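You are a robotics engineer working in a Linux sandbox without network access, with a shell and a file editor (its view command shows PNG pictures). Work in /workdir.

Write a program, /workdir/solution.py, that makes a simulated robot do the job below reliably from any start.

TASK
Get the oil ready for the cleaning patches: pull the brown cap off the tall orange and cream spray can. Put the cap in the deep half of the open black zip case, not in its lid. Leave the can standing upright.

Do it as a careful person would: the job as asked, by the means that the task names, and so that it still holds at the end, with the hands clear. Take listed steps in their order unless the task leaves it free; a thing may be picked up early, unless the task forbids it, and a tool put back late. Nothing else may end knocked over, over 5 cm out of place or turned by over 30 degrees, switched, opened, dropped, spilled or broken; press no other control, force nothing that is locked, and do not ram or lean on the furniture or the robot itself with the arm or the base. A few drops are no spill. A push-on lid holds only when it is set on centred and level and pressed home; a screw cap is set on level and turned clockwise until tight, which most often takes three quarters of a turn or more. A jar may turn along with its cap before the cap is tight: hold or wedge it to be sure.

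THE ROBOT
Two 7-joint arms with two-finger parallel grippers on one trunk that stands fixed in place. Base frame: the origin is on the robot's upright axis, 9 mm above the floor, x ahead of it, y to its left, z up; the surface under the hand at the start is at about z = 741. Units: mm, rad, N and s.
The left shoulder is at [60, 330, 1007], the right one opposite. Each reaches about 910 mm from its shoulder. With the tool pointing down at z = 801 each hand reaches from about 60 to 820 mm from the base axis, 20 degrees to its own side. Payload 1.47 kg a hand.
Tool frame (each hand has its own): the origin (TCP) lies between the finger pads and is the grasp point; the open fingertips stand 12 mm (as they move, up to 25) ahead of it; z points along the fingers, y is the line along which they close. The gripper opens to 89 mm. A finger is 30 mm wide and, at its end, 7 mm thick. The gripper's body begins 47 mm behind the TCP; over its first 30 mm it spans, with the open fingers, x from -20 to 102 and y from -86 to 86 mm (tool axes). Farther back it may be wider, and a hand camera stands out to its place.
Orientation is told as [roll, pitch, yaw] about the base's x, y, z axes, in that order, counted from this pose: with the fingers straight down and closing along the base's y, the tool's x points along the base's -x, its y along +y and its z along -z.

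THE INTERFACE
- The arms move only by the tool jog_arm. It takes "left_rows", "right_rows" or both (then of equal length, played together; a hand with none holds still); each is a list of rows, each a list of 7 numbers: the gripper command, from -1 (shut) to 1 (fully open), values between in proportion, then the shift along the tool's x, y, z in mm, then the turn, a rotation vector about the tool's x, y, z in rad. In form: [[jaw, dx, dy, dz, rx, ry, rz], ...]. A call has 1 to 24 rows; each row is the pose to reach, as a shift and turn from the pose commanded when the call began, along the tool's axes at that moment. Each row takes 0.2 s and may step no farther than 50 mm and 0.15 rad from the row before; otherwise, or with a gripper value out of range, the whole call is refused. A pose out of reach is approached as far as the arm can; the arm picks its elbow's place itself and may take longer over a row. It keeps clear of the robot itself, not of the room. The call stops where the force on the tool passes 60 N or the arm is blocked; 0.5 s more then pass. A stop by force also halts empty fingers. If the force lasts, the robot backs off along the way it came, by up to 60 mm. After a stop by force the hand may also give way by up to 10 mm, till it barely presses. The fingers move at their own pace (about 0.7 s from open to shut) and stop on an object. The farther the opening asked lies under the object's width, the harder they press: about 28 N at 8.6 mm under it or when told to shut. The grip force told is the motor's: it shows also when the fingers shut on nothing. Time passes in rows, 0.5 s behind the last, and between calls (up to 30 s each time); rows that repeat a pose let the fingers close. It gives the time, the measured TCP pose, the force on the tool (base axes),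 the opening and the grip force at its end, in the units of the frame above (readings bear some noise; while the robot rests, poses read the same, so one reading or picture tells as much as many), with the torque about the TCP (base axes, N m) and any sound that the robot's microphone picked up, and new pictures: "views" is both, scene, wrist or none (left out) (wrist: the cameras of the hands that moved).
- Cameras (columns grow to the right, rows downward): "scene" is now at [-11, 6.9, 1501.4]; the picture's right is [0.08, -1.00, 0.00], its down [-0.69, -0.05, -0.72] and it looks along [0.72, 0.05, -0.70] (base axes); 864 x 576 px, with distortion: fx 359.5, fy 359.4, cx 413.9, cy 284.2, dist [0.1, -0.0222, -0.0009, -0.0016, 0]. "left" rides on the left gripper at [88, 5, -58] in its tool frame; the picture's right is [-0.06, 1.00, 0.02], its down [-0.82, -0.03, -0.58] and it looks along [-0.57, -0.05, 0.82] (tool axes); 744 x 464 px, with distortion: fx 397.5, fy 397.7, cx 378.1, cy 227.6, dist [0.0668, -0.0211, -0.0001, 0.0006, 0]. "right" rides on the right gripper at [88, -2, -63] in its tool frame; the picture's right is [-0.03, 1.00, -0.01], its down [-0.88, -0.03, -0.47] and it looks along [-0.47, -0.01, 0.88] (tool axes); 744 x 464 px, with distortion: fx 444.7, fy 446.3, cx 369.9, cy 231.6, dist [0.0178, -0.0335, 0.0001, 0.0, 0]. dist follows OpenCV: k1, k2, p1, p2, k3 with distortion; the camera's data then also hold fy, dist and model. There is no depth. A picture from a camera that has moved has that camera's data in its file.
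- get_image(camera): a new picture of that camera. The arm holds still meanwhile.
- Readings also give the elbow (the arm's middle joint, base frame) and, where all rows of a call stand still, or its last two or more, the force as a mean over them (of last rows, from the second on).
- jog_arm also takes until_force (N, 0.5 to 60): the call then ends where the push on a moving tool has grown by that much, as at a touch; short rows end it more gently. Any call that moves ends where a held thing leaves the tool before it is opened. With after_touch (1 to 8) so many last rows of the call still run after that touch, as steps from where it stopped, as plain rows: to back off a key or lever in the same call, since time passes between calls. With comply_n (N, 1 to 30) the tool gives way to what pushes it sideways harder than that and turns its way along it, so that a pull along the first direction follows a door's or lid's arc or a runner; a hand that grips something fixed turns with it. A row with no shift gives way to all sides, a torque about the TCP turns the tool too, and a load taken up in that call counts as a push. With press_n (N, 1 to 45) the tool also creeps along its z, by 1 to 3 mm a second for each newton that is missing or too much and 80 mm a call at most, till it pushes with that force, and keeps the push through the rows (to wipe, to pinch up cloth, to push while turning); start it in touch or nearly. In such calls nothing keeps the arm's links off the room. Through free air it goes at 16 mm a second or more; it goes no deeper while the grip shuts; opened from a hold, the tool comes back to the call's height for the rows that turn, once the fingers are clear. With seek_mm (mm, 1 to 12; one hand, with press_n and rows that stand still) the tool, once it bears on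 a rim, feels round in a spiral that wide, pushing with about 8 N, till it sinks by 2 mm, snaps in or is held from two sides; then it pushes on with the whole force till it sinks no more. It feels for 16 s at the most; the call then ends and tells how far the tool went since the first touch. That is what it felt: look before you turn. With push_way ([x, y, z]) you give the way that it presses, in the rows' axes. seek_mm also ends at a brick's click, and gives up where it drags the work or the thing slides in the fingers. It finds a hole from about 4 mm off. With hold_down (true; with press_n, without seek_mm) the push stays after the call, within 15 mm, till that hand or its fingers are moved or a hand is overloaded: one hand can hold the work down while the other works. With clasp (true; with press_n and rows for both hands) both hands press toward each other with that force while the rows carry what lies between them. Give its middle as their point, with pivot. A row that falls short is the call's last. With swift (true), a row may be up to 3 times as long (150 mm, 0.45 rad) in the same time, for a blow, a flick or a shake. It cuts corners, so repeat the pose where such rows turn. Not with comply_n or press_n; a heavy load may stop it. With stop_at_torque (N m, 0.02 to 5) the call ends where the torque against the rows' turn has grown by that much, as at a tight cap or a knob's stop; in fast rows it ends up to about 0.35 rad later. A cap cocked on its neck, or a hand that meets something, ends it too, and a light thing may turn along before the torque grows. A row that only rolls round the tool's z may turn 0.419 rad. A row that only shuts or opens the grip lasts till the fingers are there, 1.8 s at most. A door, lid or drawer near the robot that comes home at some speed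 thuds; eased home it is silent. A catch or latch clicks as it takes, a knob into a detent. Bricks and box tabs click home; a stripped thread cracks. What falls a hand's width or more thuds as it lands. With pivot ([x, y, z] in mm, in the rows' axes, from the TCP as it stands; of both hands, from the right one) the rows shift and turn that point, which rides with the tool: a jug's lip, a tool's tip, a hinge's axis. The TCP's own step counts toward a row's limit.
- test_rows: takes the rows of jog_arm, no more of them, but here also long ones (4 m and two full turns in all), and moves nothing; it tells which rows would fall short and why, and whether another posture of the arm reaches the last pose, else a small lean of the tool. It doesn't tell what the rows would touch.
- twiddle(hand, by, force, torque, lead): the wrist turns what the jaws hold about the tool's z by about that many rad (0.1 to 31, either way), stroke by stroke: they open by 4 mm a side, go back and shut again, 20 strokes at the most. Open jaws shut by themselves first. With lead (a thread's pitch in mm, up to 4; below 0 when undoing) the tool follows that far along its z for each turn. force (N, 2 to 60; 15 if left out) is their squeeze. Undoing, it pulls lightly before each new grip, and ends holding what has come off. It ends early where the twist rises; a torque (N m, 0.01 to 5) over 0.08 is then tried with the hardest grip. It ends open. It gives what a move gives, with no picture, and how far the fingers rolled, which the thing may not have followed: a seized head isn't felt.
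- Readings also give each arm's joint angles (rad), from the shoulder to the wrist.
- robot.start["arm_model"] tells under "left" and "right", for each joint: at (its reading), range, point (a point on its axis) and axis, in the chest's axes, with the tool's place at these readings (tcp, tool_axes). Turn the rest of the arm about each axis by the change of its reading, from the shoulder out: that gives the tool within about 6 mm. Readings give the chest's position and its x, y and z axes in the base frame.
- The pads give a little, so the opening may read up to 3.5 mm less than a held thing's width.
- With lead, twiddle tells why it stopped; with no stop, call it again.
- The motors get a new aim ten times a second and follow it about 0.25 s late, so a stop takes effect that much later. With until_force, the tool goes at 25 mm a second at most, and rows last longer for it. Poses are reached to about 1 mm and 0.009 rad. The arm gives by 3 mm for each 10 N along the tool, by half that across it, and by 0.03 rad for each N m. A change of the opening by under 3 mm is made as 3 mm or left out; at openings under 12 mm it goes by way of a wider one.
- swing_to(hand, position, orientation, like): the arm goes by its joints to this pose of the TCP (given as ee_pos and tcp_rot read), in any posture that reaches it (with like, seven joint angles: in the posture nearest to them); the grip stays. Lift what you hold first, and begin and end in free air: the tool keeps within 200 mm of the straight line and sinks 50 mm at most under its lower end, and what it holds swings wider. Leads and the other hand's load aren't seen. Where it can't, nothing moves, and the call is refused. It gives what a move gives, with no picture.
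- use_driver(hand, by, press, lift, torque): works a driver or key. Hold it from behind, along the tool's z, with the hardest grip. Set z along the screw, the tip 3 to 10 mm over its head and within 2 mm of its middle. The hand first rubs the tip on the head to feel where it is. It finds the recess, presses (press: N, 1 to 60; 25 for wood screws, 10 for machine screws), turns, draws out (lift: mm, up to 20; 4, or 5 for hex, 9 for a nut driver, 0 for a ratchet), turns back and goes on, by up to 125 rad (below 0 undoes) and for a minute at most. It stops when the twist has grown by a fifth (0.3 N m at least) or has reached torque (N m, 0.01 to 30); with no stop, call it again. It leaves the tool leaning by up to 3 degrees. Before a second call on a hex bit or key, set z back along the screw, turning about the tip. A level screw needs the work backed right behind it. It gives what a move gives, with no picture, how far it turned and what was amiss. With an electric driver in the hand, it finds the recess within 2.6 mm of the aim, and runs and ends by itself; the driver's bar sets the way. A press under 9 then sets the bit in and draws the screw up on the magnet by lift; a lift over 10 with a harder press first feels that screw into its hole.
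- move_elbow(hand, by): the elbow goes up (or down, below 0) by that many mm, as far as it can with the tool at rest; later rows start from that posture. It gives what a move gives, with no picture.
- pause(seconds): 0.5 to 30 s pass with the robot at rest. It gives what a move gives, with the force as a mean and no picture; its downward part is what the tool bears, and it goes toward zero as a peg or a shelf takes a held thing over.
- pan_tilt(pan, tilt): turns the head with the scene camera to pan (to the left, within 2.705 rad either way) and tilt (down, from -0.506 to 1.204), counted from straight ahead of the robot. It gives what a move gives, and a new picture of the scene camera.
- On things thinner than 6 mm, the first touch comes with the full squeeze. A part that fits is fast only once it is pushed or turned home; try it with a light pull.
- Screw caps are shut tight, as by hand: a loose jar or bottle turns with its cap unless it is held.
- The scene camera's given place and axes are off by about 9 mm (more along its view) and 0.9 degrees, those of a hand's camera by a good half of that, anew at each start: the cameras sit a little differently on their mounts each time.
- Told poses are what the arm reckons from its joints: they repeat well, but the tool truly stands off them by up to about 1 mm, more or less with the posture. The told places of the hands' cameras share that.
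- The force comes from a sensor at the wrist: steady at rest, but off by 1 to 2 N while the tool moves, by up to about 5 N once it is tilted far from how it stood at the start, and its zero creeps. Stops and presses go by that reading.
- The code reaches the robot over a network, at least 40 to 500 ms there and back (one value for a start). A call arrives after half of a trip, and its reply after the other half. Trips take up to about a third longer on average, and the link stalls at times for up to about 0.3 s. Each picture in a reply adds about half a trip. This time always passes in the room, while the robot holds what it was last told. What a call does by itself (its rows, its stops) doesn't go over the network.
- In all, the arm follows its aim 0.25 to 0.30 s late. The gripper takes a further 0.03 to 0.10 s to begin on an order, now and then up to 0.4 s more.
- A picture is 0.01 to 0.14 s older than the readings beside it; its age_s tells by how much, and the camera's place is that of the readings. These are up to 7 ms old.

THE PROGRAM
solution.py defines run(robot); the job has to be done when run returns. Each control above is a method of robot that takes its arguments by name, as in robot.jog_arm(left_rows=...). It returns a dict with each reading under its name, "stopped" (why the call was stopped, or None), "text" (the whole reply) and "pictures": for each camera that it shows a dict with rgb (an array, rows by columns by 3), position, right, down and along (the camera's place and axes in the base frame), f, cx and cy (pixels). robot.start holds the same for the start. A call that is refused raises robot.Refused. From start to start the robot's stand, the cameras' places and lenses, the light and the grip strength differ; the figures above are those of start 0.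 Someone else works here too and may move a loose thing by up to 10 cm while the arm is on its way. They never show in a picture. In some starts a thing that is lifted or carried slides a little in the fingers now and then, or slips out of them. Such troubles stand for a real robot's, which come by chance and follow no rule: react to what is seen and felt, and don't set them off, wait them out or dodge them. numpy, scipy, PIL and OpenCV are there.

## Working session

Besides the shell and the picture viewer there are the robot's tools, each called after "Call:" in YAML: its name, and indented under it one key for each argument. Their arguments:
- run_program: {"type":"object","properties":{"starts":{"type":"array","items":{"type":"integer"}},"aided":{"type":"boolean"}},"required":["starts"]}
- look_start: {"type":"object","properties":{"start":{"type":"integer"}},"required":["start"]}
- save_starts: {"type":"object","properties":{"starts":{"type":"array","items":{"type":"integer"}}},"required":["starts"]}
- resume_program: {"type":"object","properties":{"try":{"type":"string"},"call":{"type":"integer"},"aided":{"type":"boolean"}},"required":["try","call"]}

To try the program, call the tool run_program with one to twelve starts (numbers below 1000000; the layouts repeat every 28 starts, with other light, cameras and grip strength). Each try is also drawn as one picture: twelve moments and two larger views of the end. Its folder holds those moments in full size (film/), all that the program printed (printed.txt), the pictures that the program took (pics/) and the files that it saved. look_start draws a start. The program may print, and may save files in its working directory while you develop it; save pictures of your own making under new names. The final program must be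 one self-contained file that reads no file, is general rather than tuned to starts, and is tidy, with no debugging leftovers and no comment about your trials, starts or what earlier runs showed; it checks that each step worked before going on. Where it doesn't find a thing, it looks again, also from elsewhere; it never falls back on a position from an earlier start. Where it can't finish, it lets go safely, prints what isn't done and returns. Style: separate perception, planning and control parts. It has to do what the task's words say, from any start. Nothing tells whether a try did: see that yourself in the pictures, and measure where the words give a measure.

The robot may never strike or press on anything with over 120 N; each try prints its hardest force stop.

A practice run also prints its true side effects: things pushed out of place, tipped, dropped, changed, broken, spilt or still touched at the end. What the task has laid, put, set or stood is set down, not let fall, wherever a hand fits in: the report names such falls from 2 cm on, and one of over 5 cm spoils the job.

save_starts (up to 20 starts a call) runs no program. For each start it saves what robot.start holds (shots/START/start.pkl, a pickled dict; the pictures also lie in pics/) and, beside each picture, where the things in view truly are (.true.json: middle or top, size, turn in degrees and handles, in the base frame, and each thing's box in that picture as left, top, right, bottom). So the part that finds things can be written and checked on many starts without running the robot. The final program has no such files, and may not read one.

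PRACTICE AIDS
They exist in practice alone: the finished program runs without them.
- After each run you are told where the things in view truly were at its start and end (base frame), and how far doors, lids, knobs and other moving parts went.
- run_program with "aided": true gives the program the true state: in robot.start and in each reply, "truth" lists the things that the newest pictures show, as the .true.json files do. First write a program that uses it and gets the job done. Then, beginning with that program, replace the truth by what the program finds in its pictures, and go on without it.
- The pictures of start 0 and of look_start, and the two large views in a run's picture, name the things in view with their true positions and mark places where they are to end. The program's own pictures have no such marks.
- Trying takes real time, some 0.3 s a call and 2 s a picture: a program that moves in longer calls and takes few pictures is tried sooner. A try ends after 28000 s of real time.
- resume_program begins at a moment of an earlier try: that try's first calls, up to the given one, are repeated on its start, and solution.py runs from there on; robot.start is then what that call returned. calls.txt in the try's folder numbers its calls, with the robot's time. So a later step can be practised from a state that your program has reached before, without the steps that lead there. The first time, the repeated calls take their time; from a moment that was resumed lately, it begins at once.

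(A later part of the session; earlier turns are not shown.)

Call:
run_program:
  starts: [113,114,116,117,118,121,123,124,125,126,127,120]

```text
start 113: the program ran to its end; ended at 155 s after 103 calls; force stops 0; side effects: none; picture: runs/018_start113/film.png
truly, at the start (base frame, mm): gun oil can middle [910.0, -331.0, 819.0], turned -104.0 degrees; cleaning kit case top [410.0, 164.0, 749.0], turned -94.0 degrees; lid middle [448.0, 128.0, 762.0], turned 174.0 degrees; patch tin lid middle [386.0, 148.0, 772.0], turned -96.0 degrees; kit case lid middle [400.0, 6.0, 765.0], turned to 189.6 degrees (shut 0.0, open 200.0); small oil bottle middle [450.0, 164.0, 762.0], turned 174.0 degrees; cleaning kit case middle [409.0, 159.0, 769.0], turned -94.0 degrees; rifle trigger middle [589.0, 131.0, 779.0], turned to -0.0 degrees (shut 0.0, open 10.0); patch tin middle [386.0, 148.0, 761.0], turned -96.0 degrees; air rifle middle [574.0, 211.0, 783.0], turned -65.0 degrees; safety catch middle [658.0, 115.0, 809.0], slid to -4.0 (shut -4.0, open 4.0); muzzle guide middle [399.0, 207.0, 761.0], turned -86.0 degrees; kit case zip middle [370.0, 250.0, 784.0], slid to 0.0 (shut 0.0, open 92.0); instruction card middle [519.0, 253.0, 775.0], its own corners [[470.0, 310.0, 746.0], [512.0, 179.0, 745.0], [568.0, 197.0, 806.0], [527.0, 328.0, 805.0]], 79% lying open; scope zoom ring middle [699.0, 165.0, 828.0], turned to 0.0 degrees (shut 0.0, open 90.0); gun cleaning mat middle [616.0, 103.0, 742.0], its own corners [[353.0, 623.0, 728.0], [602.0, -480.0, 743.0], [973.0, -376.0, 743.0], [623.0, 577.0, 725.0]], 100% lying open
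truly, at the end (base frame, mm): gun oil can middle [910.0, -330.0, 819.0], turned -104.0 degrees; cleaning kit case top [410.0, 163.0, 749.0], turned -95.0 degrees; pull-through cable middle [575.0, 338.0, 819.0]; scope objective lens middle [594.0, 391.0, 812.0], turned to 48.0 degrees (shut 0.0, open 96.0); kit case zip middle [371.0, 250.0, 784.0], slid to 0.0 (shut 0.0, open 92.0); cleaning patch middle [500.0, -539.0, 742.0], its own corners [[491.0, -504.0, 743.0], [492.0, -575.0, 741.0], [510.0, -575.0, 741.0], [509.0, -504.0, 742.0]], 100% lying open; instruction card middle [519.0, 253.0, 775.0], its own corners [[470.0, 310.0, 746.0], [512.0, 179.0, 745.0], [568.0, 197.0, 806.0], [527.0, 328.0, 805.0]], 79% lying open; cleaning patch middle [531.0, -547.0, 742.0], its own corners [[529.0, -510.0, 742.0], [516.0, -580.0, 741.0], [533.0, -583.0, 741.0], [547.0, -514.0, 743.0]], 100% lying open; pull-through grip middle [432.0, 649.0, 716.0], turned -155.0 degrees; muzzle guide middle [400.0, 207.0, 762.0], turned -86.0 degrees; cleaning patch middle [562.0, -554.0, 742.0], its own corners [[550.0, -519.0, 741.0], [557.0, -590.0, 742.0], [574.0, -588.0, 743.0], [568.0, -518.0, 741.0]], 100% lying open; gun oil can cap middle [393.0, 154.0, 799.0], turned -104.0 degrees; stock wax tin lid middle [456.0, -688.0, 764.0], turned -46.0 degrees; cleaning patch middle [594.0, -562.0, 742.0], its own corners [[587.0, -526.0, 741.0], [582.0, -597.0, 743.0], [600.0, -598.0, 742.0], [605.0, -527.0, 741.0]], 100% lying open; stock wax tin middle [456.0, -688.0, 753.0], turned -46.0 degrees
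truly, parts that move: kit case lid turns from 0 (shut) to 200 (open) degrees: 189.6 at the start, 189.5 to 189.6 on the way, 189.6 at the end; rifle trigger turns from 0 (shut) to 10 (open) degrees: -0 at the start, -0 to -0 on the way, -0 at the end; safety catch slides from -4 (shut) to 4 (open) mm: -4 at the start, -4 to -4 on the way, -4 at the end; kit case zip slides from 0 (shut) to 92 (open) mm: 0 at the start, 0 to 0 on the way, 0 at the end; scope zoom ring turns from 0 (shut) to 90 (open) degrees: 0 at the start, 0 to 0 on the way, 0 at the end; scope objective lens turns from 0 (shut) to 96 (open) degrees: 48 at the start, 48 to 48 on the way, 48 at the end; elevation dial turns from -90 (shut) to 90 (open) degrees: -0 at the start, -0 to -0 on the way, -0 at the end; eyepiece ring turns from -90 (shut) to 90 (open) degrees: -0 at the start, -0 to -0 on the way, -0 at the end
Done: the cap is in the deep half of the case and the can stands upright in its place.

start 114: the program ran to its end; ended at 173 s after 104 calls; force stops 0; side effects: none; picture: runs/018_start114/film.png
truly, at the start (base frame, mm): gun oil can middle [915.0, -233.0, 833.0], turned -105.0 degrees; cleaning kit case top [419.0, 266.0, 763.0], turned -95.0 degrees; kit case lid middle [407.0, 109.0, 779.0], turned to 189.6 degrees (shut 0.0, open 200.0); patch tin lid middle [396.0, 251.0, 785.0], turned -97.0 degrees; lid middle [456.0, 230.0, 776.0], turned 173.0 degrees; patch tin middle [396.0, 251.0, 775.0], turned -97.0 degrees; cleaning kit case middle [419.0, 262.0, 782.0], turned -95.0 degrees; small oil bottle middle [460.0, 267.0, 776.0], turned 173.0 degrees; muzzle guide middle [409.0, 310.0, 775.0], turned -87.0 degrees; kit case zip middle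 [380.0, 353.0, 797.0], slid to -0.0 (shut 0.0, open 92.0); rifle trigger middle [598.0, 232.0, 792.0], turned to -0.0 degrees (shut 0.0, open 10.0); air rifle middle [584.0, 312.0, 796.0], turned -66.0 degrees; safety catch middle [666.0, 216.0, 823.0], slid to -4.0 (shut -4.0, open 4.0); gun cleaning mat middle [624.0, 204.0, 755.0], its own corners [[366.0, 727.0, 741.0], [606.0, -379.0, 757.0], [978.0, -279.0, 757.0], [636.0, 677.0, 738.0]], 100% lying open; instruction card middle [529.0, 355.0, 789.0], its own corners [[481.0, 412.0, 759.0], [522.0, 281.0, 759.0], [578.0, 298.0, 819.0], [537.0, 430.0, 819.0]], 79% lying open
truly, at the end (base frame, mm): gun oil can middle [916.0, -232.0, 833.0], turned -110.0 degrees; cleaning kit case top [420.0, 267.0, 763.0], turned -95.0 degrees; kit case zip middle [381.0, 353.0, 797.0], slid to 0.0 (shut 0.0, open 92.0); pull-through cable middle [586.0, 439.0, 833.0]; scope objective lens middle [605.0, 492.0, 826.0], turned to 48.0 degrees (shut 0.0, open 96.0); stock wax tin lid middle [484.0, -526.0, 777.0], turned -128.0 degrees; gun oil can cap middle [399.0, 254.0, 813.0], turned -110.0 degrees; instruction card middle [529.0, 355.0, 789.0], its own corners [[481.0, 412.0, 759.0], [522.0, 281.0, 759.0], [578.0, 298.0, 819.0], [537.0, 430.0, 819.0]], 79% lying open; muzzle guide middle [409.0, 310.0, 775.0], turned -87.0 degrees; cleaning patch middle [503.0, -437.0, 755.0], its own corners [[494.0, -402.0, 757.0], [494.0, -473.0, 755.0], [512.0, -473.0, 755.0], [512.0, -402.0, 755.0]], 100% lying open; stock wax tin middle [484.0, -526.0, 767.0], turned -128.0 degrees; cleaning patch middle [534.0, -445.0, 755.0], its own corners [[532.0, -408.0, 755.0], [518.0, -478.0, 755.0], [536.0, -482.0, 755.0], [550.0, -412.0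, 756.0]], 100% lying open; patch tin lid middle [396.0, 252.0, 785.0], turned -97.0 degrees; small oil bottle middle [460.0, 267.0, 776.0], turned 175.0 degrees; cleaning kit case middle [419.0, 262.0, 782.0], turned -95.0 degrees; cleaning patch middle [565.0, -453.0, 755.0], its own corners [[553.0, -418.0, 755.0], [559.0, -489.0, 755.0], [577.0, -487.0, 757.0], [571.0, -416.0, 755.0]], 100% lying open
truly, parts that move: kit case lid turns from 0 (shut) to 200 (open) degrees: 189.6 at the start, 189.6 to 189.6 on the way, 189.6 at the end; kit case zip slides from 0 (shut) to 92 (open) mm: -0 at the start, -0 to -0 on the way, 0 at the end; rifle trigger turns from 0 (shut) to 10 (open) degrees: -0 at the start, -0 to -0 on the way, -0 at the end; safety catch slides from -4 (shut) to 4 (open) mm: -4 at the start, -4 to -4 on the way, -4 at the end; scope objective lens turns from 0 (shut) to 96 (open) degrees: 48 at the start, 48 to 48 on the way, 48 at the end; elevation dial turns from -90 (shut) to 90 (open) degrees: -0 at the start, -0 to -0 on the way, -0 at the end; windage dial turns from -90 (shut) to 90 (open) degrees: 0 at the start, 0 to 0 on the way, 0 at the end; gun oil can button slides from 0 (shut) to 3 (open) mm: -0 at the start, -0 to -0 on the way, -0 at the end
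Done: the cap is in the deep half of the case and the can stands upright in its place.

start 116: the program ran to its end; ended at 207 s after 119 calls; force stops 0; side effects: none; picture: runs/018_start116/film.png
truly, at the start (base frame, mm): gun oil can middle [883.0, -62.0, 819.0], turned -98.0 degrees; cleaning kit case top [330.0, 374.0, 749.0], turned -88.0 degrees; kit case lid middle [337.0, 216.0, 765.0], turned to 189.6 degrees (shut 0.0, open 200.0); lid middle [371.0, 343.0, 762.0], turned -180.0 degrees; patch tin lid middle [308.0, 356.0, 772.0], turned -90.0 degrees; rifle trigger middle [512.0, 361.0, 779.0], turned to -0.0 degrees (shut 0.0, open 10.0); small oil bottle middle [370.0, 379.0, 762.0], turned -180.0 degrees; safety catch middle [582.0, 354.0, 810.0], slid to -4.0 (shut -4.0, open 4.0); air rifle middle [488.0, 440.0, 783.0], turned -59.0 degrees; cleaning kit case middle [330.0, 370.0, 769.0], turned -88.0 degrees; patch tin middle [308.0, 356.0, 761.0], turned -90.0 degrees; muzzle guide middle [315.0, 416.0, 761.0], turned -80.0 degrees; scope zoom ring middle [617.0, 408.0, 829.0], turned to 0.0 degrees (shut 0.0, open 90.0); eyepiece ring middle [655.0, 344.0, 833.0], turned to -0.0 degrees (shut -90.0, open 90.0); instruction card middle [429.0, 476.0, 776.0], its own corners [[373.0, 526.0, 746.0], [430.0, 401.0, 746.0], [484.0, 425.0, 806.0], [428.0, 551.0, 805.0]], 79% lying open; gun cleaning mat middle [541.0, 337.0, 742.0], its own corners [[222.0, 825.0, 728.0], [593.0, -244.0, 743.0], [950.0, -99.0, 743.0], [495.0, 808.0, 725.0]], 100% lying open
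truly, at the end (base frame, mm): gun oil can middle [884.0, -62.0, 819.0], turned -98.0 degrees; cleaning kit case top [331.0, 374.0, 749.0], turned -88.0 degrees; pull-through cable middle [474.0, 566.0, 820.0]; instruction card middle [429.0, 476.0, 776.0], its own corners [[373.0, 526.0, 746.0], [430.0, 401.0, 746.0], [484.0, 425.0, 806.0], [428.0, 551.0, 805.0]], 79% lying open; gun oil can cap middle [312.0, 364.0, 800.0], turned -120.0 degrees; scope objective lens middle [488.0, 620.0, 812.0], turned to 48.0 degrees (shut 0.0, open 96.0); kit case zip middle [283.0, 456.0, 784.0], slid to 0.0 (shut 0.0, open 92.0); elevation dial middle [603.0, 489.0, 836.0], turned to -0.0 degrees (shut -90.0, open 90.0); small oil bottle middle [371.0, 379.0, 763.0], turned -179.0 degrees; muzzle guide middle [316.0, 416.0, 762.0], turned -80.0 degrees; patch tin lid middle [309.0, 357.0, 772.0], turned -90.0 degrees; air rifle middle [488.0, 440.0, 783.0], turned -59.0 degrees; cleaning kit case middle [331.0, 370.0, 769.0], turned -88.0 degrees; scope zoom ring middle [617.0, 408.0, 829.0], turned to 0.0 degrees (shut 0.0, open 90.0); rifle trigger middle [512.0, 361.0, 779.0], turned to -0.0 degrees (shut 0.0, open 10.0); lid middle [372.0, 343.0, 763.0], turned -179.0 degrees
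truly, parts that move: kit case lid turns from 0 (shut) to 200 (open) degrees: 189.6 at the start, 189.4 to 189.6 on the way, 189.6 at the end; rifle trigger turns from 0 (shut) to 10 (open) degrees: -0 at the start, -0 to -0 on the way, -0 at the end; safety catch slides from -4 (shut) to 4 (open) mm: -4 at the start, -4 to -4 on the way, -4 at the end; scope zoom ring turns from 0 (shut) to 90 (open) degrees: 0 at the start, 0 to 0 on the way, 0 at the end; eyepiece ring turns from -90 (shut) to 90 (open) degrees: -0 at the start, -0 to -0 on the way, -0 at the end; scope objective lens turns from 0 (shut) to 96 (open) degrees: 48 at the start, 48 to 48 on the way, 48 at the end; elevation dial turns from -90 (shut) to 90 (open) degrees: -0 at the start, -0 to -0 on the way, -0 at the end; windage dial turns from -90 (shut) to 90 (open) degrees: 0 at the start, 0 to 0 on the way, 0 at the end
The can has slipped by 18 mm in the fingers; gripping it anew.
The can has slipped by 25 mm in the fingers; gripping it anew.
Done: the cap is in the deep half of the case and the can stands upright in its place.

start 117: the program ran to its end; ended at 155 s after 106 calls; force stops 0; side effects: none; picture: runs/018_start117/film.png
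truly, at the start (base frame, mm): gun oil can middle [889.0, -284.0, 825.0], turned -102.0 degrees; cleaning kit case top [371.0, 194.0, 756.0], turned -92.0 degrees; kit case lid middle [367.0, 36.0, 772.0], turned to 189.6 degrees (shut 0.0, open 200.0); patch tin lid middle [349.0, 178.0, 778.0], turned -94.0 degrees; lid middle [410.0, 159.0, 768.0], turned 176.0 degrees; cleaning kit case middle [371.0, 189.0, 775.0], turned -92.0 degrees; patch tin middle [349.0, 178.0, 768.0], turned -94.0 degrees; small oil bottle middle [412.0, 196.0, 769.0], turned 176.0 degrees; rifle trigger middle [552.0, 167.0, 785.0], turned to -0.0 degrees (shut 0.0, open 10.0); air rifle middle [534.0, 247.0, 789.0], turned -63.0 degrees; muzzle guide middle [359.0, 236.0, 767.0], turned -84.0 degrees; safety catch middle [621.0, 154.0, 816.0], slid to -4.0 (shut -4.0, open 4.0); instruction card middle [478.0, 287.0, 782.0], its own corners [[426.0, 342.0, 752.0], [473.0, 212.0, 752.0], [529.0, 232.0, 812.0], [482.0, 362.0, 812.0]], 79% lying open; scope zoom ring middle [660.0, 205.0, 835.0], turned to 0.0 degrees (shut 0.0, open 90.0); eyepiece ring middle [694.0, 139.0, 839.0], turned to -0.0 degrees (shut -90.0, open 90.0); gun cleaning mat middle [579.0, 141.0, 748.0], its own corners [[298.0, 651.0, 735.0], [586.0, -443.0, 750.0], [953.0, -326.0, 750.0], [570.0, 614.0, 732.0]], 100% lying open
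truly, at the end (base frame, mm): gun oil can middle [890.0, -282.0, 825.0], turned -97.0 degrees; cleaning kit case top [371.0, 194.0, 756.0], turned -93.0 degrees; pull-through cable middle [530.0, 374.0, 826.0]; scope objective lens middle [548.0, 427.0, 819.0], turned to 48.0 degrees (shut 0.0, open 96.0); kit case zip middle [329.0, 279.0, 790.0], slid to 0.0 (shut 0.0, open 92.0); cleaning patch middle [486.0, -506.0, 748.0], its own corners [[476.0, -471.0, 750.0], [479.0, -542.0, 748.0], [497.0, -541.0, 748.0], [493.0, -470.0, 748.0]], 100% lying open; instruction card middle [478.0, 287.0, 782.0], its own corners [[426.0, 342.0, 752.0], [473.0, 212.0, 752.0], [529.0, 232.0, 812.0], [482.0, 362.0, 812.0]], 79% lying open; cleaning patch middle [518.0, -512.0, 748.0], its own corners [[514.0, -475.0, 748.0], [503.0, -546.0, 748.0], [521.0, -549.0, 748.0], [532.0, -478.0, 749.0]], 100% lying open; cleaning patch middle [549.0, -518.0, 748.0], its own corners [[536.0, -484.0, 748.0], [544.0, -555.0, 748.0], [562.0, -552.0, 749.0], [554.0, -482.0, 748.0]], 100% lying open; muzzle guide middle [359.0, 236.0, 768.0], turned -84.0 degrees; elevation dial middle [653.0, 287.0, 843.0], turned to -0.0 degrees (shut -90.0, open 90.0); gun oil can cap middle [350.0, 183.0, 806.0], turned -102.0 degrees; cleaning patch middle [581.0, -525.0, 748.0], its own corners [[573.0, -489.0, 748.0], [570.0, -560.0, 749.0], [588.0, -561.0, 748.0], [591.0, -490.0, 748.0]], 100% lying open; pull-through grip middle [377.0, 680.0, 723.0], turned -153.0 degrees; small oil bottle middle [412.0, 196.0, 769.0], turned 177.0 degrees; stock wax tin lid middle [500.0, -661.0, 770.0], turned -96.0 degrees
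truly, parts that move: kit case lid turns from 0 (shut) to 200 (open) degrees: 189.6 at the start, 189.6 to 189.6 on the way, 189.6 at the end; rifle trigger turns from 0 (shut) to 10 (open) degrees: -0 at the start, -0 to -0 on the way, -0 at the end; safety catch slides from -4 (shut) to 4 (open) mm: -4 at the start, -4 to -4 on the way, -4 at the end; scope zoom ring turns from 0 (shut) to 90 (open) degrees: 0 at the start, 0 to 0 on the way, 0 at the end; eyepiece ring turns from -90 (shut) to 90 (open) degrees: -0 at the start, -0 to -0 on the way, -0 at the end; scope objective lens turns from 0 (shut) to 96 (open) degrees: 48 at the start, 48 to 48 on the way, 48 at the end; elevation dial turns from -90 (shut) to 90 (open) degrees: -0 at the start, -0 to -0 on the way, -0 at the end; windage dial turns from -90 (shut) to 90 (open) degrees: 0 at the start, 0 to 0 on the way, 0 at the end
Done: the cap is in the deep half of the case and the can stands upright in its place.

start 118: the program ran to its end; ended at 170 s after 112 calls; force stops 0; side effects: none; picture: runs/018_start118/film.png
truly, at the start (base frame, mm): gun oil can middle [936.0, -269.0, 821.0], turned -104.0 degrees; cleaning kit case top [430.0, 220.0, 751.0], turned -94.0 degrees; patch tin lid middle [407.0, 205.0, 773.0], turned -96.0 degrees; lid middle [468.0, 185.0, 763.0], turned 174.0 degrees; kit case lid middle [421.0, 62.0, 767.0], turned to 189.6 degrees (shut 0.0, open 200.0); cleaning kit case middle [429.0, 215.0, 770.0], turned -94.0 degrees; patch tin middle [407.0, 205.0, 763.0], turned -96.0 degrees; small oil bottle middle [470.0, 221.0, 764.0], turned 174.0 degrees; muzzle guide middle [419.0, 263.0, 763.0], turned -86.0 degrees; kit case zip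 middle [389.0, 306.0, 785.0], slid to -0.0 (shut 0.0, open 92.0); rifle trigger middle [609.0, 189.0, 780.0], turned to -0.0 degrees (shut 0.0, open 10.0); air rifle middle [594.0, 269.0, 784.0], turned -65.0 degrees; instruction card middle [538.0, 311.0, 777.0], its own corners [[488.0, 367.0, 747.0], [532.0, 236.0, 747.0], [588.0, 255.0, 807.0], [544.0, 386.0, 807.0]], 79% lying open; safety catch middle [678.0, 175.0, 811.0], slid to -4.0 (shut -4.0, open 4.0); scope zoom ring middle [718.0, 225.0, 830.0], turned to 0.0 degrees (shut 0.0, open 90.0); gun cleaning mat middle [636.0, 162.0, 743.0], its own corners [[367.0, 679.0, 730.0], [630.0, -422.0, 745.0], [1000.0, -313.0, 745.0], [638.0, 636.0, 727.0]], 100% lying open
truly, at the end (base frame, mm): gun oil can middle [938.0, -269.0, 821.0], turned -95.0 degrees; cleaning kit case top [430.0, 220.0, 751.0], turned -94.0 degrees; pull-through cable middle [593.0, 397.0, 821.0]; kit case zip middle [389.0, 306.0, 785.0], slid to 0.0 (shut 0.0, open 92.0); scope objective lens middle [611.0, 449.0, 814.0], turned to 48.0 degrees (shut 0.0, open 96.0); instruction card middle [538.0, 311.0, 777.0], its own corners [[488.0, 367.0, 747.0], [532.0, 236.0, 747.0], [588.0, 255.0, 807.0], [544.0, 386.0, 807.0]], 79% lying open; cleaning patch middle [528.0, -482.0, 743.0], its own corners [[518.0, -447.0, 745.0], [521.0, -518.0, 743.0], [538.0, -517.0, 743.0], [536.0, -446.0, 743.0]], 100% lying open; gun oil can cap middle [410.0, 210.0, 801.0], turned -102.0 degrees; muzzle guide middle [418.0, 263.0, 763.0], turned -86.0 degrees; cleaning patch middle [560.0, -489.0, 743.0], its own corners [[557.0, -452.0, 743.0], [544.0, -522.0, 743.0], [562.0, -526.0, 743.0], [575.0, -456.0, 744.0]], 100% lying open; stock wax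 tin lid middle [535.0, -586.0, 765.0], turned -65.0 degrees; patch tin lid middle [406.0, 205.0, 773.0], turned -96.0 degrees; stock wax tin middle [535.0, -586.0, 754.0], turned -65.0 degrees; small oil bottle middle [470.0, 222.0, 764.0], turned 176.0 degrees; cleaning kit case middle [429.0, 216.0, 770.0], turned -94.0 degrees; cleaning patch middle [591.0, -496.0, 743.0], its own corners [[578.0, -461.0, 743.0], [585.0, -532.0, 743.0], [603.0, -530.0, 745.0], [596.0, -459.0, 743.0]], 100% lying open
truly, parts that move: kit case lid turns from 0 (shut) to 200 (open) degrees: 189.6 at the start, 189.6 to 189.6 on the way, 189.6 at the end; kit case zip slides from 0 (shut) to 92 (open) mm: -0 at the start, -0 to -0 on the way, 0 at the end; rifle trigger turns from 0 (shut) to 10 (open) degrees: -0 at the start, -0 to -0 on the way, -0 at the end; safety catch slides from -4 (shut) to 4 (open) mm: -4 at the start, -4 to -4 on the way, -4 at the end; scope zoom ring turns from 0 (shut) to 90 (open) degrees: 0 at the start, 0 to 0 on the way, 0 at the end; scope objective lens turns from 0 (shut) to 96 (open) degrees: 48 at the start, 48 to 48 on the way, 48 at the end; elevation dial turns from -90 (shut) to 90 (open) degrees: -0 at the start, -0 to -0 on the way, -0 at the end; gun oil can button slides from 0 (shut) to 3 (open) mm: -0 at the start, -0 to -0 on the way, -0 at the end
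The can has slipped by 32 mm in the fingers; gripping it anew.
Done: the cap is in the deep half of the case and the can stands upright in its place.

start 121: the program ran to its end; ended at 160 s after 100 calls; force stops 0; side effects: none; picture: runs/018_start121/film.png
truly, at the start (base frame, mm): gun oil can middle [911.0, -215.0, 820.0], turned -98.0 degrees; cleaning kit case top [359.0, 222.0, 750.0], turned -88.0 degrees; kit case lid middle [366.0, 65.0, 766.0], turned to 189.6 degrees (shut 0.0, open 200.0); patch tin lid middle [337.0, 205.0, 772.0], turned -90.0 degrees; lid middle [400.0, 191.0, 763.0], turned -180.0 degrees; patch tin middle [337.0, 205.0, 762.0], turned -90.0 degrees; cleaning kit case middle [359.0, 218.0, 769.0], turned -88.0 degrees; small oil bottle middle [399.0, 228.0, 763.0], turned -180.0 degrees; rifle trigger middle [541.0, 209.0, 779.0], turned to -0.0 degrees (shut 0.0, open 10.0); muzzle guide middle [344.0, 264.0, 762.0], turned -80.0 degrees; air rifle middle [517.0, 288.0, 783.0], turned -59.0 degrees; safety catch middle [610.0, 202.0, 810.0], slid to -4.0 (shut -4.0, open 4.0); instruction card middle [458.0, 324.0, 776.0], its own corners [[403.0, 375.0, 746.0], [459.0, 249.0, 746.0], [513.0, 273.0, 806.0], [457.0, 399.0, 806.0]], 79% lying open; scope zoom ring middle [646.0, 256.0, 829.0], turned to 0.0 degrees (shut 0.0, open 90.0); gun cleaning mat middle [570.0, 185.0, 742.0], its own corners [[251.0, 673.0, 729.0], [621.0, -396.0, 744.0], [978.0, -252.0, 744.0], [525.0, 656.0, 725.0]], 100% lying open; eyepiece ring middle [684.0, 192.0, 833.0], turned to -0.0 degrees (shut -90.0, open 90.0)
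truly, at the end (base frame, mm): gun oil can middle [910.0, -214.0, 819.0], turned -98.0 degrees; cleaning kit case top [360.0, 222.0, 750.0], turned -88.0 degrees; pull-through cable middle [504.0, 414.0, 820.0]; scope objective lens middle [517.0, 468.0, 813.0], turned to 48.0 degrees (shut 0.0, open 96.0); instruction card middle [458.0, 324.0, 776.0], its own corners [[403.0, 375.0, 746.0], [459.0, 249.0, 746.0], [513.0, 273.0, 806.0], [457.0, 399.0, 806.0]], 79% lying open; kit case zip middle [311.0, 304.0, 784.0], slid to -0.0 (shut 0.0, open 92.0); elevation dial middle [632.0, 336.0, 837.0], turned to -0.0 degrees (shut -90.0, open 90.0); stock wax tin lid middle [492.0, -575.0, 764.0], turned -80.0 degrees; cleaning patch middle [526.0, -466.0, 742.0], its own corners [[512.0, -432.0, 744.0], [522.0, -503.0, 742.0], [539.0, -501.0, 742.0], [530.0, -430.0, 742.0]], 100% lying open; muzzle guide middle [345.0, 264.0, 762.0], turned -80.0 degrees; gun oil can cap middle [341.0, 211.0, 800.0], turned -106.0 degrees; stock wax tin middle [492.0, -575.0, 754.0], turned -80.0 degrees; cleaning patch middle [558.0, -470.0, 742.0], its own corners [[551.0, -434.0, 742.0], [546.0, -505.0, 742.0], [564.0, -507.0, 742.0], [569.0, -436.0, 743.0]], 100% lying open; windage dial middle [619.0, 325.0, 794.0], turned to 0.0 degrees (shut -90.0, open 90.0); small oil bottle middle [400.0, 227.0, 763.0], turned -179.0 degrees; cleaning kit case middle [360.0, 218.0, 769.0], turned -88.0 degrees
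truly, parts that move: kit case lid turns from 0 (shut) to 200 (open) degrees: 189.6 at the start, 189.6 to 189.6 on the way, 189.6 at the end; rifle trigger turns from 0 (shut) to 10 (open) degrees: -0 at the start, -0 to -0 on the way, -0 at the end; safety catch slides from -4 (shut) to 4 (open) mm: -4 at the start, -4 to -4 on the way, -4 at the end; scope zoom ring turns from 0 (shut) to 90 (open) degrees: 0 at the start, 0 to 0 on the way, 0 at the end; eyepiece ring turns from -90 (shut) to 90 (open) degrees: -0 at the start, -0 to -0 on the way, -0 at the end; scope objective lens turns from 0 (shut) to 96 (open) degrees: 48 at the start, 48 to 48 on the way, 48 at the end; elevation dial turns from -90 (shut) to 90 (open) degrees: -0 at the start, -0 to -0 on the way, -0 at the end; windage dial turns from -90 (shut) to 90 (open) degrees: 0 at the start, 0 to 0 on the way, 0 at the end
Done: the cap is in the deep half of the case and the can stands upright in its place.

start 123: the program ran to its end; ended at 140 s after 100 calls; force stops 0; side effects: none; picture: runs/018_start123/film.png
truly, at the start (base frame, mm): gun oil can middle [891.0, -142.0, 835.0], turned -98.0 degrees; cleaning kit case top [335.0, 289.0, 765.0], turned -88.0 degrees; lid middle [376.0, 258.0, 778.0], turned -179.0 degrees; rifle trigger middle [517.0, 278.0, 795.0], turned to -0.0 degrees (shut 0.0, open 10.0); air rifle middle [492.0, 356.0, 799.0], turned -58.0 degrees; patch tin lid middle [313.0, 271.0, 788.0], turned -90.0 degrees; kit case lid middle [343.0, 131.0, 782.0], turned to 189.6 degrees (shut 0.0, open 200.0); safety catch middle [586.0, 271.0, 826.0], slid to -4.0 (shut -4.0, open 4.0); small oil bottle middle [375.0, 295.0, 779.0],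 turned -179.0 degrees; cleaning kit case middle [335.0, 284.0, 785.0], turned -88.0 degrees; patch tin middle [313.0, 271.0, 777.0], turned -90.0 degrees; scope zoom ring middle [621.0, 326.0, 845.0], turned to 0.0 degrees (shut 0.0, open 90.0); muzzle guide middle [319.0, 331.0, 777.0], turned -80.0 degrees; instruction card middle [433.0, 391.0, 792.0], its own corners [[377.0, 442.0, 762.0], [435.0, 316.0, 762.0], [488.0, 341.0, 822.0], [431.0, 466.0, 822.0]], 79% lying open; eyepiece ring middle [660.0, 262.0, 849.0], turned to -0.0 degrees (shut -90.0, open 90.0); gun cleaning mat middle [546.0, 254.0, 758.0], its own corners [[222.0, 739.0, 745.0], [603.0, -327.0, 759.0], [959.0, -179.0, 759.0], [496.0, 725.0, 741.0]], 100% lying open
truly, at the end (base frame, mm): gun oil can middle [891.0, -141.0, 835.0], turned -104.0 degrees; cleaning kit case top [337.0, 289.0, 765.0], turned -88.0 degrees; pull-through cable middle [477.0, 482.0, 836.0]; scope objective lens middle [490.0, 537.0, 828.0], turned to 48.0 degrees (shut 0.0, open 96.0); instruction card middle [433.0, 391.0, 792.0], its own corners [[377.0, 442.0, 762.0], [435.0, 316.0, 762.0], [488.0, 341.0, 822.0], [431.0, 466.0, 822.0]], 79% lying open; kit case zip middle [288.0, 371.0, 800.0], slid to 0.0 (shut 0.0, open 92.0); elevation dial middle [607.0, 406.0, 853.0], turned to -0.0 degrees (shut -90.0, open 90.0); gun oil can cap middle [311.0, 279.0, 816.0], turned -113.0 degrees; muzzle guide middle [321.0, 331.0, 778.0], turned -80.0 degrees; small oil bottle middle [377.0, 294.0, 779.0], turned -178.0 degrees; kitchen roll middle [642.0, -430.0, 873.0], turned -69.0 degrees; cleaning patch middle [509.0, -398.0, 758.0], its own corners [[495.0, -364.0, 759.0], [505.0, -435.0, 758.0], [523.0, -432.0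, 758.0], [513.0, -362.0, 758.0]], 100% lying open; stock wax tin lid middle [520.0, -519.0, 780.0], turned -76.0 degrees; scope zoom ring middle [621.0, 326.0, 845.0], turned to 0.0 degrees (shut 0.0, open 90.0); cleaning kit case middle [337.0, 284.0, 785.0], turned -88.0 degrees; air rifle middle [492.0, 356.0, 799.0], turned -58.0 degrees
truly, parts that move: rifle trigger turns from 0 (shut) to 10 (open) degrees: -0 at the start, -0 to -0 on the way, -0 at the end; kit case lid turns from 0 (shut) to 200 (open) degrees: 189.6 at the start, 189.2 to 189.6 on the way, 189.6 at the end; safety catch slides from -4 (shut) to 4 (open) mm: -4 at the start, -4 to -4 on the way, -4 at the end; scope zoom ring turns from 0 (shut) to 90 (open) degrees: 0 at the start, 0 to 0 on the way, 0 at the end; eyepiece ring turns from -90 (shut) to 90 (open) degrees: -0 at the start, -0 to -0 on the way, -0 at the end; scope objective lens turns from 0 (shut) to 96 (open) degrees: 48 at the start, 48 to 48 on the way, 48 at the end; elevation dial turns from -90 (shut) to 90 (open) degrees: -0 at the start, -0 to -0 on the way, -0 at the end; windage dial turns from -90 (shut) to 90 (open) degrees: 0 at the start, 0 to 0 on the way, 0 at the end
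Done: the cap is in the deep half of the case and the can stands upright in its place.

start 124: the program ran to its end; ended at 146 s after 104 calls; force stops 0; side effects: none; picture: runs/018_start124/film.png
truly, at the start (base frame, mm): gun oil can middle [912.0, -274.0, 832.0], turned -102.0 degrees; cleaning kit case top [393.0, 202.0, 762.0], turned -92.0 degrees; patch tin lid middle [370.0, 186.0, 785.0], turned -94.0 degrees; kit case lid middle [388.0, 44.0, 778.0], turned to 189.6 degrees (shut 0.0, open 200.0); lid middle [432.0, 168.0, 775.0], turned 176.0 degrees; patch tin middle [370.0, 186.0, 774.0], turned -94.0 degrees; cleaning kit case middle [393.0, 197.0, 781.0], turned -92.0 degrees; small oil bottle middle [433.0, 204.0, 775.0], turned 176.0 degrees; kit case zip middle [350.0, 287.0, 797.0], slid to -0.0 (shut 0.0, open 92.0); muzzle guide middle [381.0, 245.0, 774.0], turned -84.0 degrees; rifle trigger middle [573.0, 176.0, 791.0], turned to -0.0 degrees (shut 0.0, open 10.0); instruction card middle [499.0, 296.0, 788.0], its own corners [[448.0, 351.0, 759.0], [495.0, 221.0, 758.0], [550.0, 241.0, 818.0], [504.0, 371.0, 818.0]], 79% lying open; air rifle middle [555.0, 255.0, 796.0], turned -63.0 degrees; safety catch middle [642.0, 163.0, 822.0], slid to -4.0 (shut -4.0, open 4.0); scope zoom ring middle [682.0, 214.0, 841.0], turned to 0.0 degrees (shut 0.0, open 90.0); gun cleaning mat middle [601.0, 149.0, 754.0], its own corners [[319.0, 659.0, 741.0], [609.0, -434.0, 756.0], [976.0, -317.0, 756.0], [590.0, 623.0, 738.0]], 100% lying open
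truly, at the end (base frame, mm): gun oil can middle [911.0, -274.0, 832.0], turned -101.0 degrees; cleaning kit case top [393.0, 202.0, 762.0], turned -92.0 degrees; pull-through cable middle [551.0, 383.0, 832.0]; scope objective lens middle [569.0, 436.0, 825.0], turned to 48.0 degrees (shut 0.0, open 96.0); kit case zip middle [351.0, 287.0, 797.0], slid to 0.0 (shut 0.0, open 92.0); instruction card middle [499.0, 296.0, 788.0], its own corners [[448.0, 351.0, 759.0], [495.0, 221.0, 758.0], [550.0, 241.0, 818.0], [504.0, 371.0, 818.0]], 79% lying open; cleaning patch middle [509.0, -497.0, 755.0], its own corners [[498.0, -462.0, 756.0], [502.0, -533.0, 754.0], [520.0, -532.0, 754.0], [516.0, -461.0, 755.0]], 100% lying open; stock wax tin lid middle [496.0, -599.0, 777.0], turned -104.0 degrees; cleaning patch middle [541.0, -503.0, 755.0], its own corners [[537.0, -467.0, 754.0], [526.0, -537.0, 754.0], [544.0, -540.0, 754.0], [555.0, -470.0, 756.0]], 100% lying open; kitchen roll middle [654.0, -529.0, 869.0], turned 174.0 degrees; muzzle guide middle [381.0, 245.0, 775.0], turned -84.0 degrees; gun oil can cap middle [372.0, 192.0, 812.0], turned -105.0 degrees; stock wax tin middle [496.0, -599.0, 766.0], turned -104.0 degrees; cleaning patch middle [572.0, -509.0, 755.0], its own corners [[559.0, -475.0, 754.0], [567.0, -546.0, 755.0], [585.0, -543.0, 756.0], [576.0, -473.0, 754.0]], 100% lying open; elevation dial middle [674.0, 296.0, 849.0], turned to -0.0 degrees (shut -90.0, open 90.0); small oil bottle middle [434.0, 204.0, 775.0], turned 176.0 degrees
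truly, parts that move: kit case lid turns from 0 (shut) to 200 (open) degrees: 189.6 at the start, 189.6 to 189.6 on the way, 189.6 at the end; kit case zip slides from 0 (shut) to 92 (open) mm: -0 at the start, -0 to -0 on the way, 0 at the end; rifle trigger turns from 0 (shut) to 10 (open) degrees: -0 at the start, -0 to -0 on the way, -0 at the end; safety catch slides from -4 (shut) to 4 (open) mm: -4 at the start, -4 to -4 on the way, -4 at the end; scope zoom ring turns from 0 (shut) to 90 (open) degrees: 0 at the start, 0 to 0 on the way, 0 at the end; scope objective lens turns from 0 (shut) to 96 (open) degrees: 48 at the start, 48 to 48 on the way, 48 at the end; elevation dial turns from -90 (shut) to 90 (open) degrees: -0 at the start, -0 to -0 on the way, -0 at the end; windage dial turns from -90 (shut) to 90 (open) degrees: 0 at the start, 0 to 0 on the way, 0 at the end
Done: the cap is in the deep half of the case and the can stands upright in its place.

start 125: the program ran to its end; ended at 147 s after 106 calls; force stops 0; side effects: none; picture: runs/018_start125/film.png
truly, at the start (base frame, mm): gun oil can middle [930.0, -232.0, 827.0], turned -95.0 degrees; cleaning kit case top [358.0, 177.0, 757.0], turned -85.0 degrees; patch tin lid middle [337.0, 159.0, 780.0], turned -87.0 degrees; lid middle [401.0, 148.0, 770.0], turned -177.0 degrees; cleaning kit case middle [358.0, 173.0, 777.0], turned -85.0 degrees; small oil bottle middle [398.0, 184.0, 771.0], turned -177.0 degrees; kit case zip middle [305.0, 257.0, 792.0], slid to -0.0 (shut 0.0, open 92.0); patch tin middle [337.0, 159.0, 769.0], turned -87.0 degrees; muzzle guide middle [340.0, 218.0, 769.0], turned -77.0 degrees; kit case lid middle [373.0, 20.0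, 774.0], turned to 189.6 degrees (shut 0.0, open 200.0); instruction card middle [452.0, 283.0, 784.0], its own corners [[394.0, 331.0, 754.0], [457.0, 208.0, 754.0], [509.0, 235.0, 814.0], [447.0, 358.0, 814.0]], 79% lying open; rifle trigger middle [540.0, 173.0, 787.0], turned to -0.0 degrees (shut 0.0, open 10.0); air rifle middle [513.0, 250.0, 791.0], turned -56.0 degrees; safety catch middle [610.0, 169.0, 818.0], slid to -4.0 (shut -4.0, open 4.0); scope zoom ring middle [643.0, 225.0, 837.0], turned to 0.0 degrees (shut 0.0, open 90.0); pull-through cable middle [493.0, 376.0, 828.0]
truly, at the end (base frame, mm): gun oil can middle [930.0, -231.0, 827.0], turned -95.0 degrees; cleaning kit case top [358.0, 177.0, 757.0], turned -85.0 degrees; pull-through cable middle [493.0, 376.0, 828.0]; scope objective lens middle [504.0, 431.0, 820.0], turned to 48.0 degrees (shut 0.0, open 96.0); instruction card middle [452.0, 283.0, 784.0], its own corners [[394.0, 331.0, 754.0], [456.0, 208.0, 754.0], [509.0, 235.0, 814.0], [447.0, 358.0, 814.0]], 79% lying open; kit case zip middle [305.0, 257.0, 792.0], slid to 0.0 (shut 0.0, open 92.0); elevation dial middle [625.0, 305.0, 845.0], turned to -0.0 degrees (shut -90.0, open 90.0); cleaning patch middle [558.0, -503.0, 750.0], its own corners [[543.0, -469.0, 751.0], [556.0, -539.0, 750.0], [573.0, -536.0, 750.0], [561.0, -466.0, 750.0]], 100% lying open; windage dial middle [612.0, 292.0, 801.0], turned to 0.0 degrees (shut -90.0, open 90.0); muzzle guide middle [341.0, 218.0, 769.0], turned -77.0 degrees; pull-through grip middle [303.0, 660.0, 725.0], turned -146.0 degrees; cleaning patch middle [590.0, -505.0, 750.0], its own corners [[582.0, -469.0, 750.0], [580.0, -540.0, 750.0], [598.0, -541.0, 750.0], [600.0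, -470.0, 751.0]], 100% lying open; gun oil can cap middle [341.0, 165.0, 808.0], turned -101.0 degrees; small oil bottle middle [397.0, 185.0, 771.0], turned -176.0 degrees; scope zoom ring middle [643.0, 225.0, 837.0], turned to 0.0 degrees (shut 0.0, open 90.0); cleaning patch middle [622.0, -507.0, 750.0], its own corners [[605.0, -475.0, 750.0], [622.0, -544.0, 750.0], [639.0, -539.0, 751.0], [622.0, -470.0, 750.0]], 100% lying open
truly, parts that move: kit case zip slides from 0 (shut) to 92 (open) mm: -0 at the start, -0 to -0 on the way, 0 at the end; kit case lid turns from 0 (shut) to 200 (open) degrees: 189.6 at the start, 189.6 to 189.6 on the way, 189.6 at the end; rifle trigger turns from 0 (shut) to 10 (open) degrees: -0 at the start, -0 to -0 on the way, -0 at the end; safety catch slides from -4 (shut) to 4 (open) mm: -4 at the start, -4 to -4 on the way, -4 at the end; scope zoom ring turns from 0 (shut) to 90 (open) degrees: 0 at the start, 0 to 0 on the way, 0 at the end; scope objective lens turns from 0 (shut) to 96 (open) degrees: 48 at the start, 48 to 48 on the way, 48 at the end; windage dial turns from -90 (shut) to 90 (open) degrees: 0 at the start, 0 to 0 on the way, 0 at the end; elevation dial turns from -90 (shut) to 90 (open) degrees: -0 at the start, -0 to -0 on the way, -0 at the end
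Done: the cap is in the deep half of the case and the can stands upright in its place.

start 126: the program ran to its end; ended at 149 s after 103 calls; force stops 0; side effects: none; picture: runs/018_start126/film.png
truly, at the start (base frame, mm): gun oil can middle [921.0, -320.0, 821.0], turned -105.0 degrees; cleaning kit case top [422.0, 177.0, 751.0], turned -95.0 degrees; patch tin lid middle [399.0, 161.0, 774.0], turned -97.0 degrees; patch tin middle [399.0, 161.0, 763.0], turned -97.0 degrees; kit case lid middle [412.0, 19.0, 767.0], turned to 189.6 degrees (shut 0.0, open 200.0); cleaning kit case middle [422.0, 172.0, 770.0], turned -95.0 degrees; lid middle [460.0, 141.0, 764.0], turned 174.0 degrees; kit case zip middle [383.0, 263.0, 786.0], slid to -0.0 (shut 0.0, open 92.0); small oil bottle middle [463.0, 177.0, 764.0], turned 174.0 degrees; muzzle guide middle [412.0, 220.0, 763.0], turned -87.0 degrees; instruction card middle [532.0, 266.0, 777.0], its own corners [[483.0, 323.0, 748.0], [525.0, 191.0, 747.0], [581.0, 209.0, 807.0], [540.0, 341.0, 807.0]], 79% lying open; rifle trigger middle [602.0, 143.0, 780.0], turned to -0.0 degrees (shut 0.0, open 10.0); air rifle middle [587.0, 223.0, 785.0], turned -65.0 degrees; safety catch middle [670.0, 128.0, 811.0], slid to -4.0 (shut -4.0, open 4.0); cleaning patch middle [511.0, -527.0, 744.0], its own corners [[501.0, -491.0, 745.0], [502.0, -563.0, 743.0], [520.0, -562.0, 743.0], [519.0, -491.0, 744.0]], 100% lying open; scope zoom ring middle [711.0, 177.0, 830.0], turned to 0.0 degrees (shut 0.0, open 90.0)
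truly, at the end (base frame, mm): gun oil can middle [921.0, -318.0, 821.0], turned -104.0 degrees; cleaning kit case top [423.0, 176.0, 751.0], turned -95.0 degrees; pull-through cable middle [588.0, 351.0, 821.0]; scope objective lens middle [607.0, 403.0, 814.0], turned to 48.0 degrees (shut 0.0, open 96.0); kit case zip middle [384.0, 263.0, 786.0], slid to -0.0 (shut 0.0, open 92.0); cleaning patch middle [511.0, -527.0, 744.0], its own corners [[501.0, -491.0, 745.0], [502.0, -563.0, 743.0], [520.0, -562.0, 743.0], [519.0, -491.0, 744.0]], 100% lying open; instruction card middle [532.0, 266.0, 777.0], its own corners [[483.0, 323.0, 748.0], [525.0, 191.0, 747.0], [581.0, 209.0, 807.0], [540.0, 341.0, 807.0]], 79% lying open; cleaning patch middle [542.0, -534.0, 744.0], its own corners [[540.0, -497.0, 743.0], [526.0, -567.0, 743.0], [544.0, -571.0, 743.0], [557.0, -501.0, 745.0]], 100% lying open; muzzle guide middle [412.0, 220.0, 764.0], turned -87.0 degrees; gun oil can cap middle [403.0, 166.0, 801.0], turned -105.0 degrees; pull-through grip middle [446.0, 662.0, 718.0], turned -155.0 degrees; cleaning patch middle [573.0, -541.0, 744.0], its own corners [[561.0, -507.0, 743.0], [567.0, -578.0, 744.0], [585.0, -576.0, 745.0], [579.0, -505.0, 743.0]], 100% lying open; small oil bottle middle [463.0, 176.0, 765.0], turned 157.0 degrees; patch tin lid middle [399.0, 161.0, 774.0], turned -97.0 degrees; cleaning patch middle [604.0, -550.0, 744.0], its own corners [[598.0, -514.0, 743.0], [593.0, -584.0, 744.0], [611.0, -586.0, 743.0], [616.0, -515.0, 743.0]], 100% lying open; cleaning kit case middle [422.0, 172.0, 770.0], turned -95.0 degrees
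truly, parts that move: kit case lid turns from 0 (shut) to 200 (open) degrees: 189.6 at the start, 189.6 to 189.6 on the way, 189.6 at the end; kit case zip slides from 0 (shut) to 92 (open) mm: -0 at the start, -0 to -0 on the way, -0 at the end; rifle trigger turns from 0 (shut) to 10 (open) degrees: -0 at the start, -0 to -0 on the way, -0 at the end; safety catch slides from -4 (shut) to 4 (open) mm: -4 at the start, -4 to -4 on the way, -4 at the end; scope zoom ring turns from 0 (shut) to 90 (open) degrees: 0 at the start, 0 to 0 on the way, 0 at the end; scope objective lens turns from 0 (shut) to 96 (open) degrees: 48 at the start, 48 to 48 on the way, 48 at the end; elevation dial turns from -90 (shut) to 90 (open) degrees: -0 at the start, -0 to -0 on the way, -0 at the end; eyepiece ring turns from -90 (shut) to 90 (open) degrees: -0 at the start, -0 to -0 on the way, -0 at the end
Done: the cap is in the deep half of the case and the can stands upright in its place.

start 127: the program ran to its end; ended at 140 s after 98 calls; force stops 0; side effects: none; picture: runs/018_start127/film.png
truly, at the start (base frame, mm): gun oil can middle [901.0, -262.0, 823.0], turned -102.0 degrees; cleaning kit case top [376.0, 207.0, 753.0], turned -92.0 degrees; lid middle [415.0, 173.0, 766.0], turned 177.0 degrees; patch tin lid middle [353.0, 191.0, 775.0], turned -94.0 degrees; rifle trigger middle [557.0, 183.0, 782.0], turned to -0.0 degrees (shut 0.0, open 10.0); small oil bottle middle [416.0, 210.0, 766.0], turned 177.0 degrees; air rifle middle [538.0, 263.0, 786.0], turned -62.0 degrees; cleaning kit case middle [376.0, 203.0, 772.0], turned -92.0 degrees; kit case lid middle [374.0, 49.0, 769.0], turned to 189.6 degrees (shut 0.0, open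 200.0); safety catch middle [626.0, 172.0, 813.0], slid to -4.0 (shut -4.0, open 4.0); patch tin middle [353.0, 191.0, 765.0], turned -94.0 degrees; muzzle guide middle [363.0, 250.0, 765.0], turned -84.0 degrees; instruction card middle [481.0, 302.0, 779.0], its own corners [[429.0, 356.0, 749.0], [478.0, 227.0, 749.0], [533.0, 248.0, 809.0], [484.0, 377.0, 809.0]], 79% lying open; scope zoom ring middle [664.0, 224.0, 832.0], turned to 0.0 degrees (shut 0.0, open 90.0); eyepiece ring middle [699.0, 157.0, 836.0], turned to -0.0 degrees (shut -90.0, open 90.0); gun cleaning mat middle [585.0, 158.0, 745.0], its own corners [[295.0, 663.0, 732.0], [601.0, -426.0, 747.0], [966.0, -303.0, 747.0], [568.0, 631.0, 729.0]], 100% lying open
truly, at the end (base frame, mm): gun oil can middle [900.0, -260.0, 823.0], turned -101.0 degrees; cleaning kit case top [376.0, 207.0, 753.0], turned -92.0 degrees; pull-through cable middle [532.0, 390.0, 823.0]; scope objective lens middle [549.0, 443.0, 816.0], turned to 48.0 degrees (shut 0.0, open 96.0); kit case zip middle [333.0, 292.0, 787.0], slid to 0.0 (shut 0.0, open 92.0); instruction card middle [481.0, 302.0, 779.0], its own corners [[429.0, 356.0, 749.0], [478.0, 227.0, 749.0], [533.0, 248.0, 809.0], [484.0, 377.0, 809.0]], 79% lying open; cleaning patch middle [502.0, -490.0, 745.0], its own corners [[491.0, -456.0, 747.0], [496.0, -527.0, 745.0], [514.0, -525.0, 745.0], [509.0, -454.0, 745.0]], 100% lying open; cleaning patch middle [533.0, -496.0, 745.0], its own corners [[530.0, -460.0, 745.0], [520.0, -530.0, 745.0], [537.0, -533.0, 745.0], [547.0, -462.0, 746.0]], 100% lying open; muzzle guide middle [364.0, 250.0, 765.0], turned -84.0 degrees; gun oil can cap middle [356.0, 196.0, 803.0], turned -106.0 degrees; elevation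 dial middle [656.0, 305.0, 840.0], turned to -0.0 degrees (shut -90.0, open 90.0); cleaning patch middle [565.0, -502.0, 745.0], its own corners [[551.0, -468.0, 745.0], [561.0, -538.0, 745.0], [579.0, -535.0, 747.0], [569.0, -465.0, 745.0]], 100% lying open; stock wax tin lid middle [469.0, -647.0, 767.0], turned -56.0 degrees; small oil bottle middle [417.0, 210.0, 766.0], turned 178.0 degrees; cleaning kit case middle [376.0, 202.0, 772.0], turned -92.0 degrees; patch tin lid middle [354.0, 191.0, 775.0], turned -94.0 degrees
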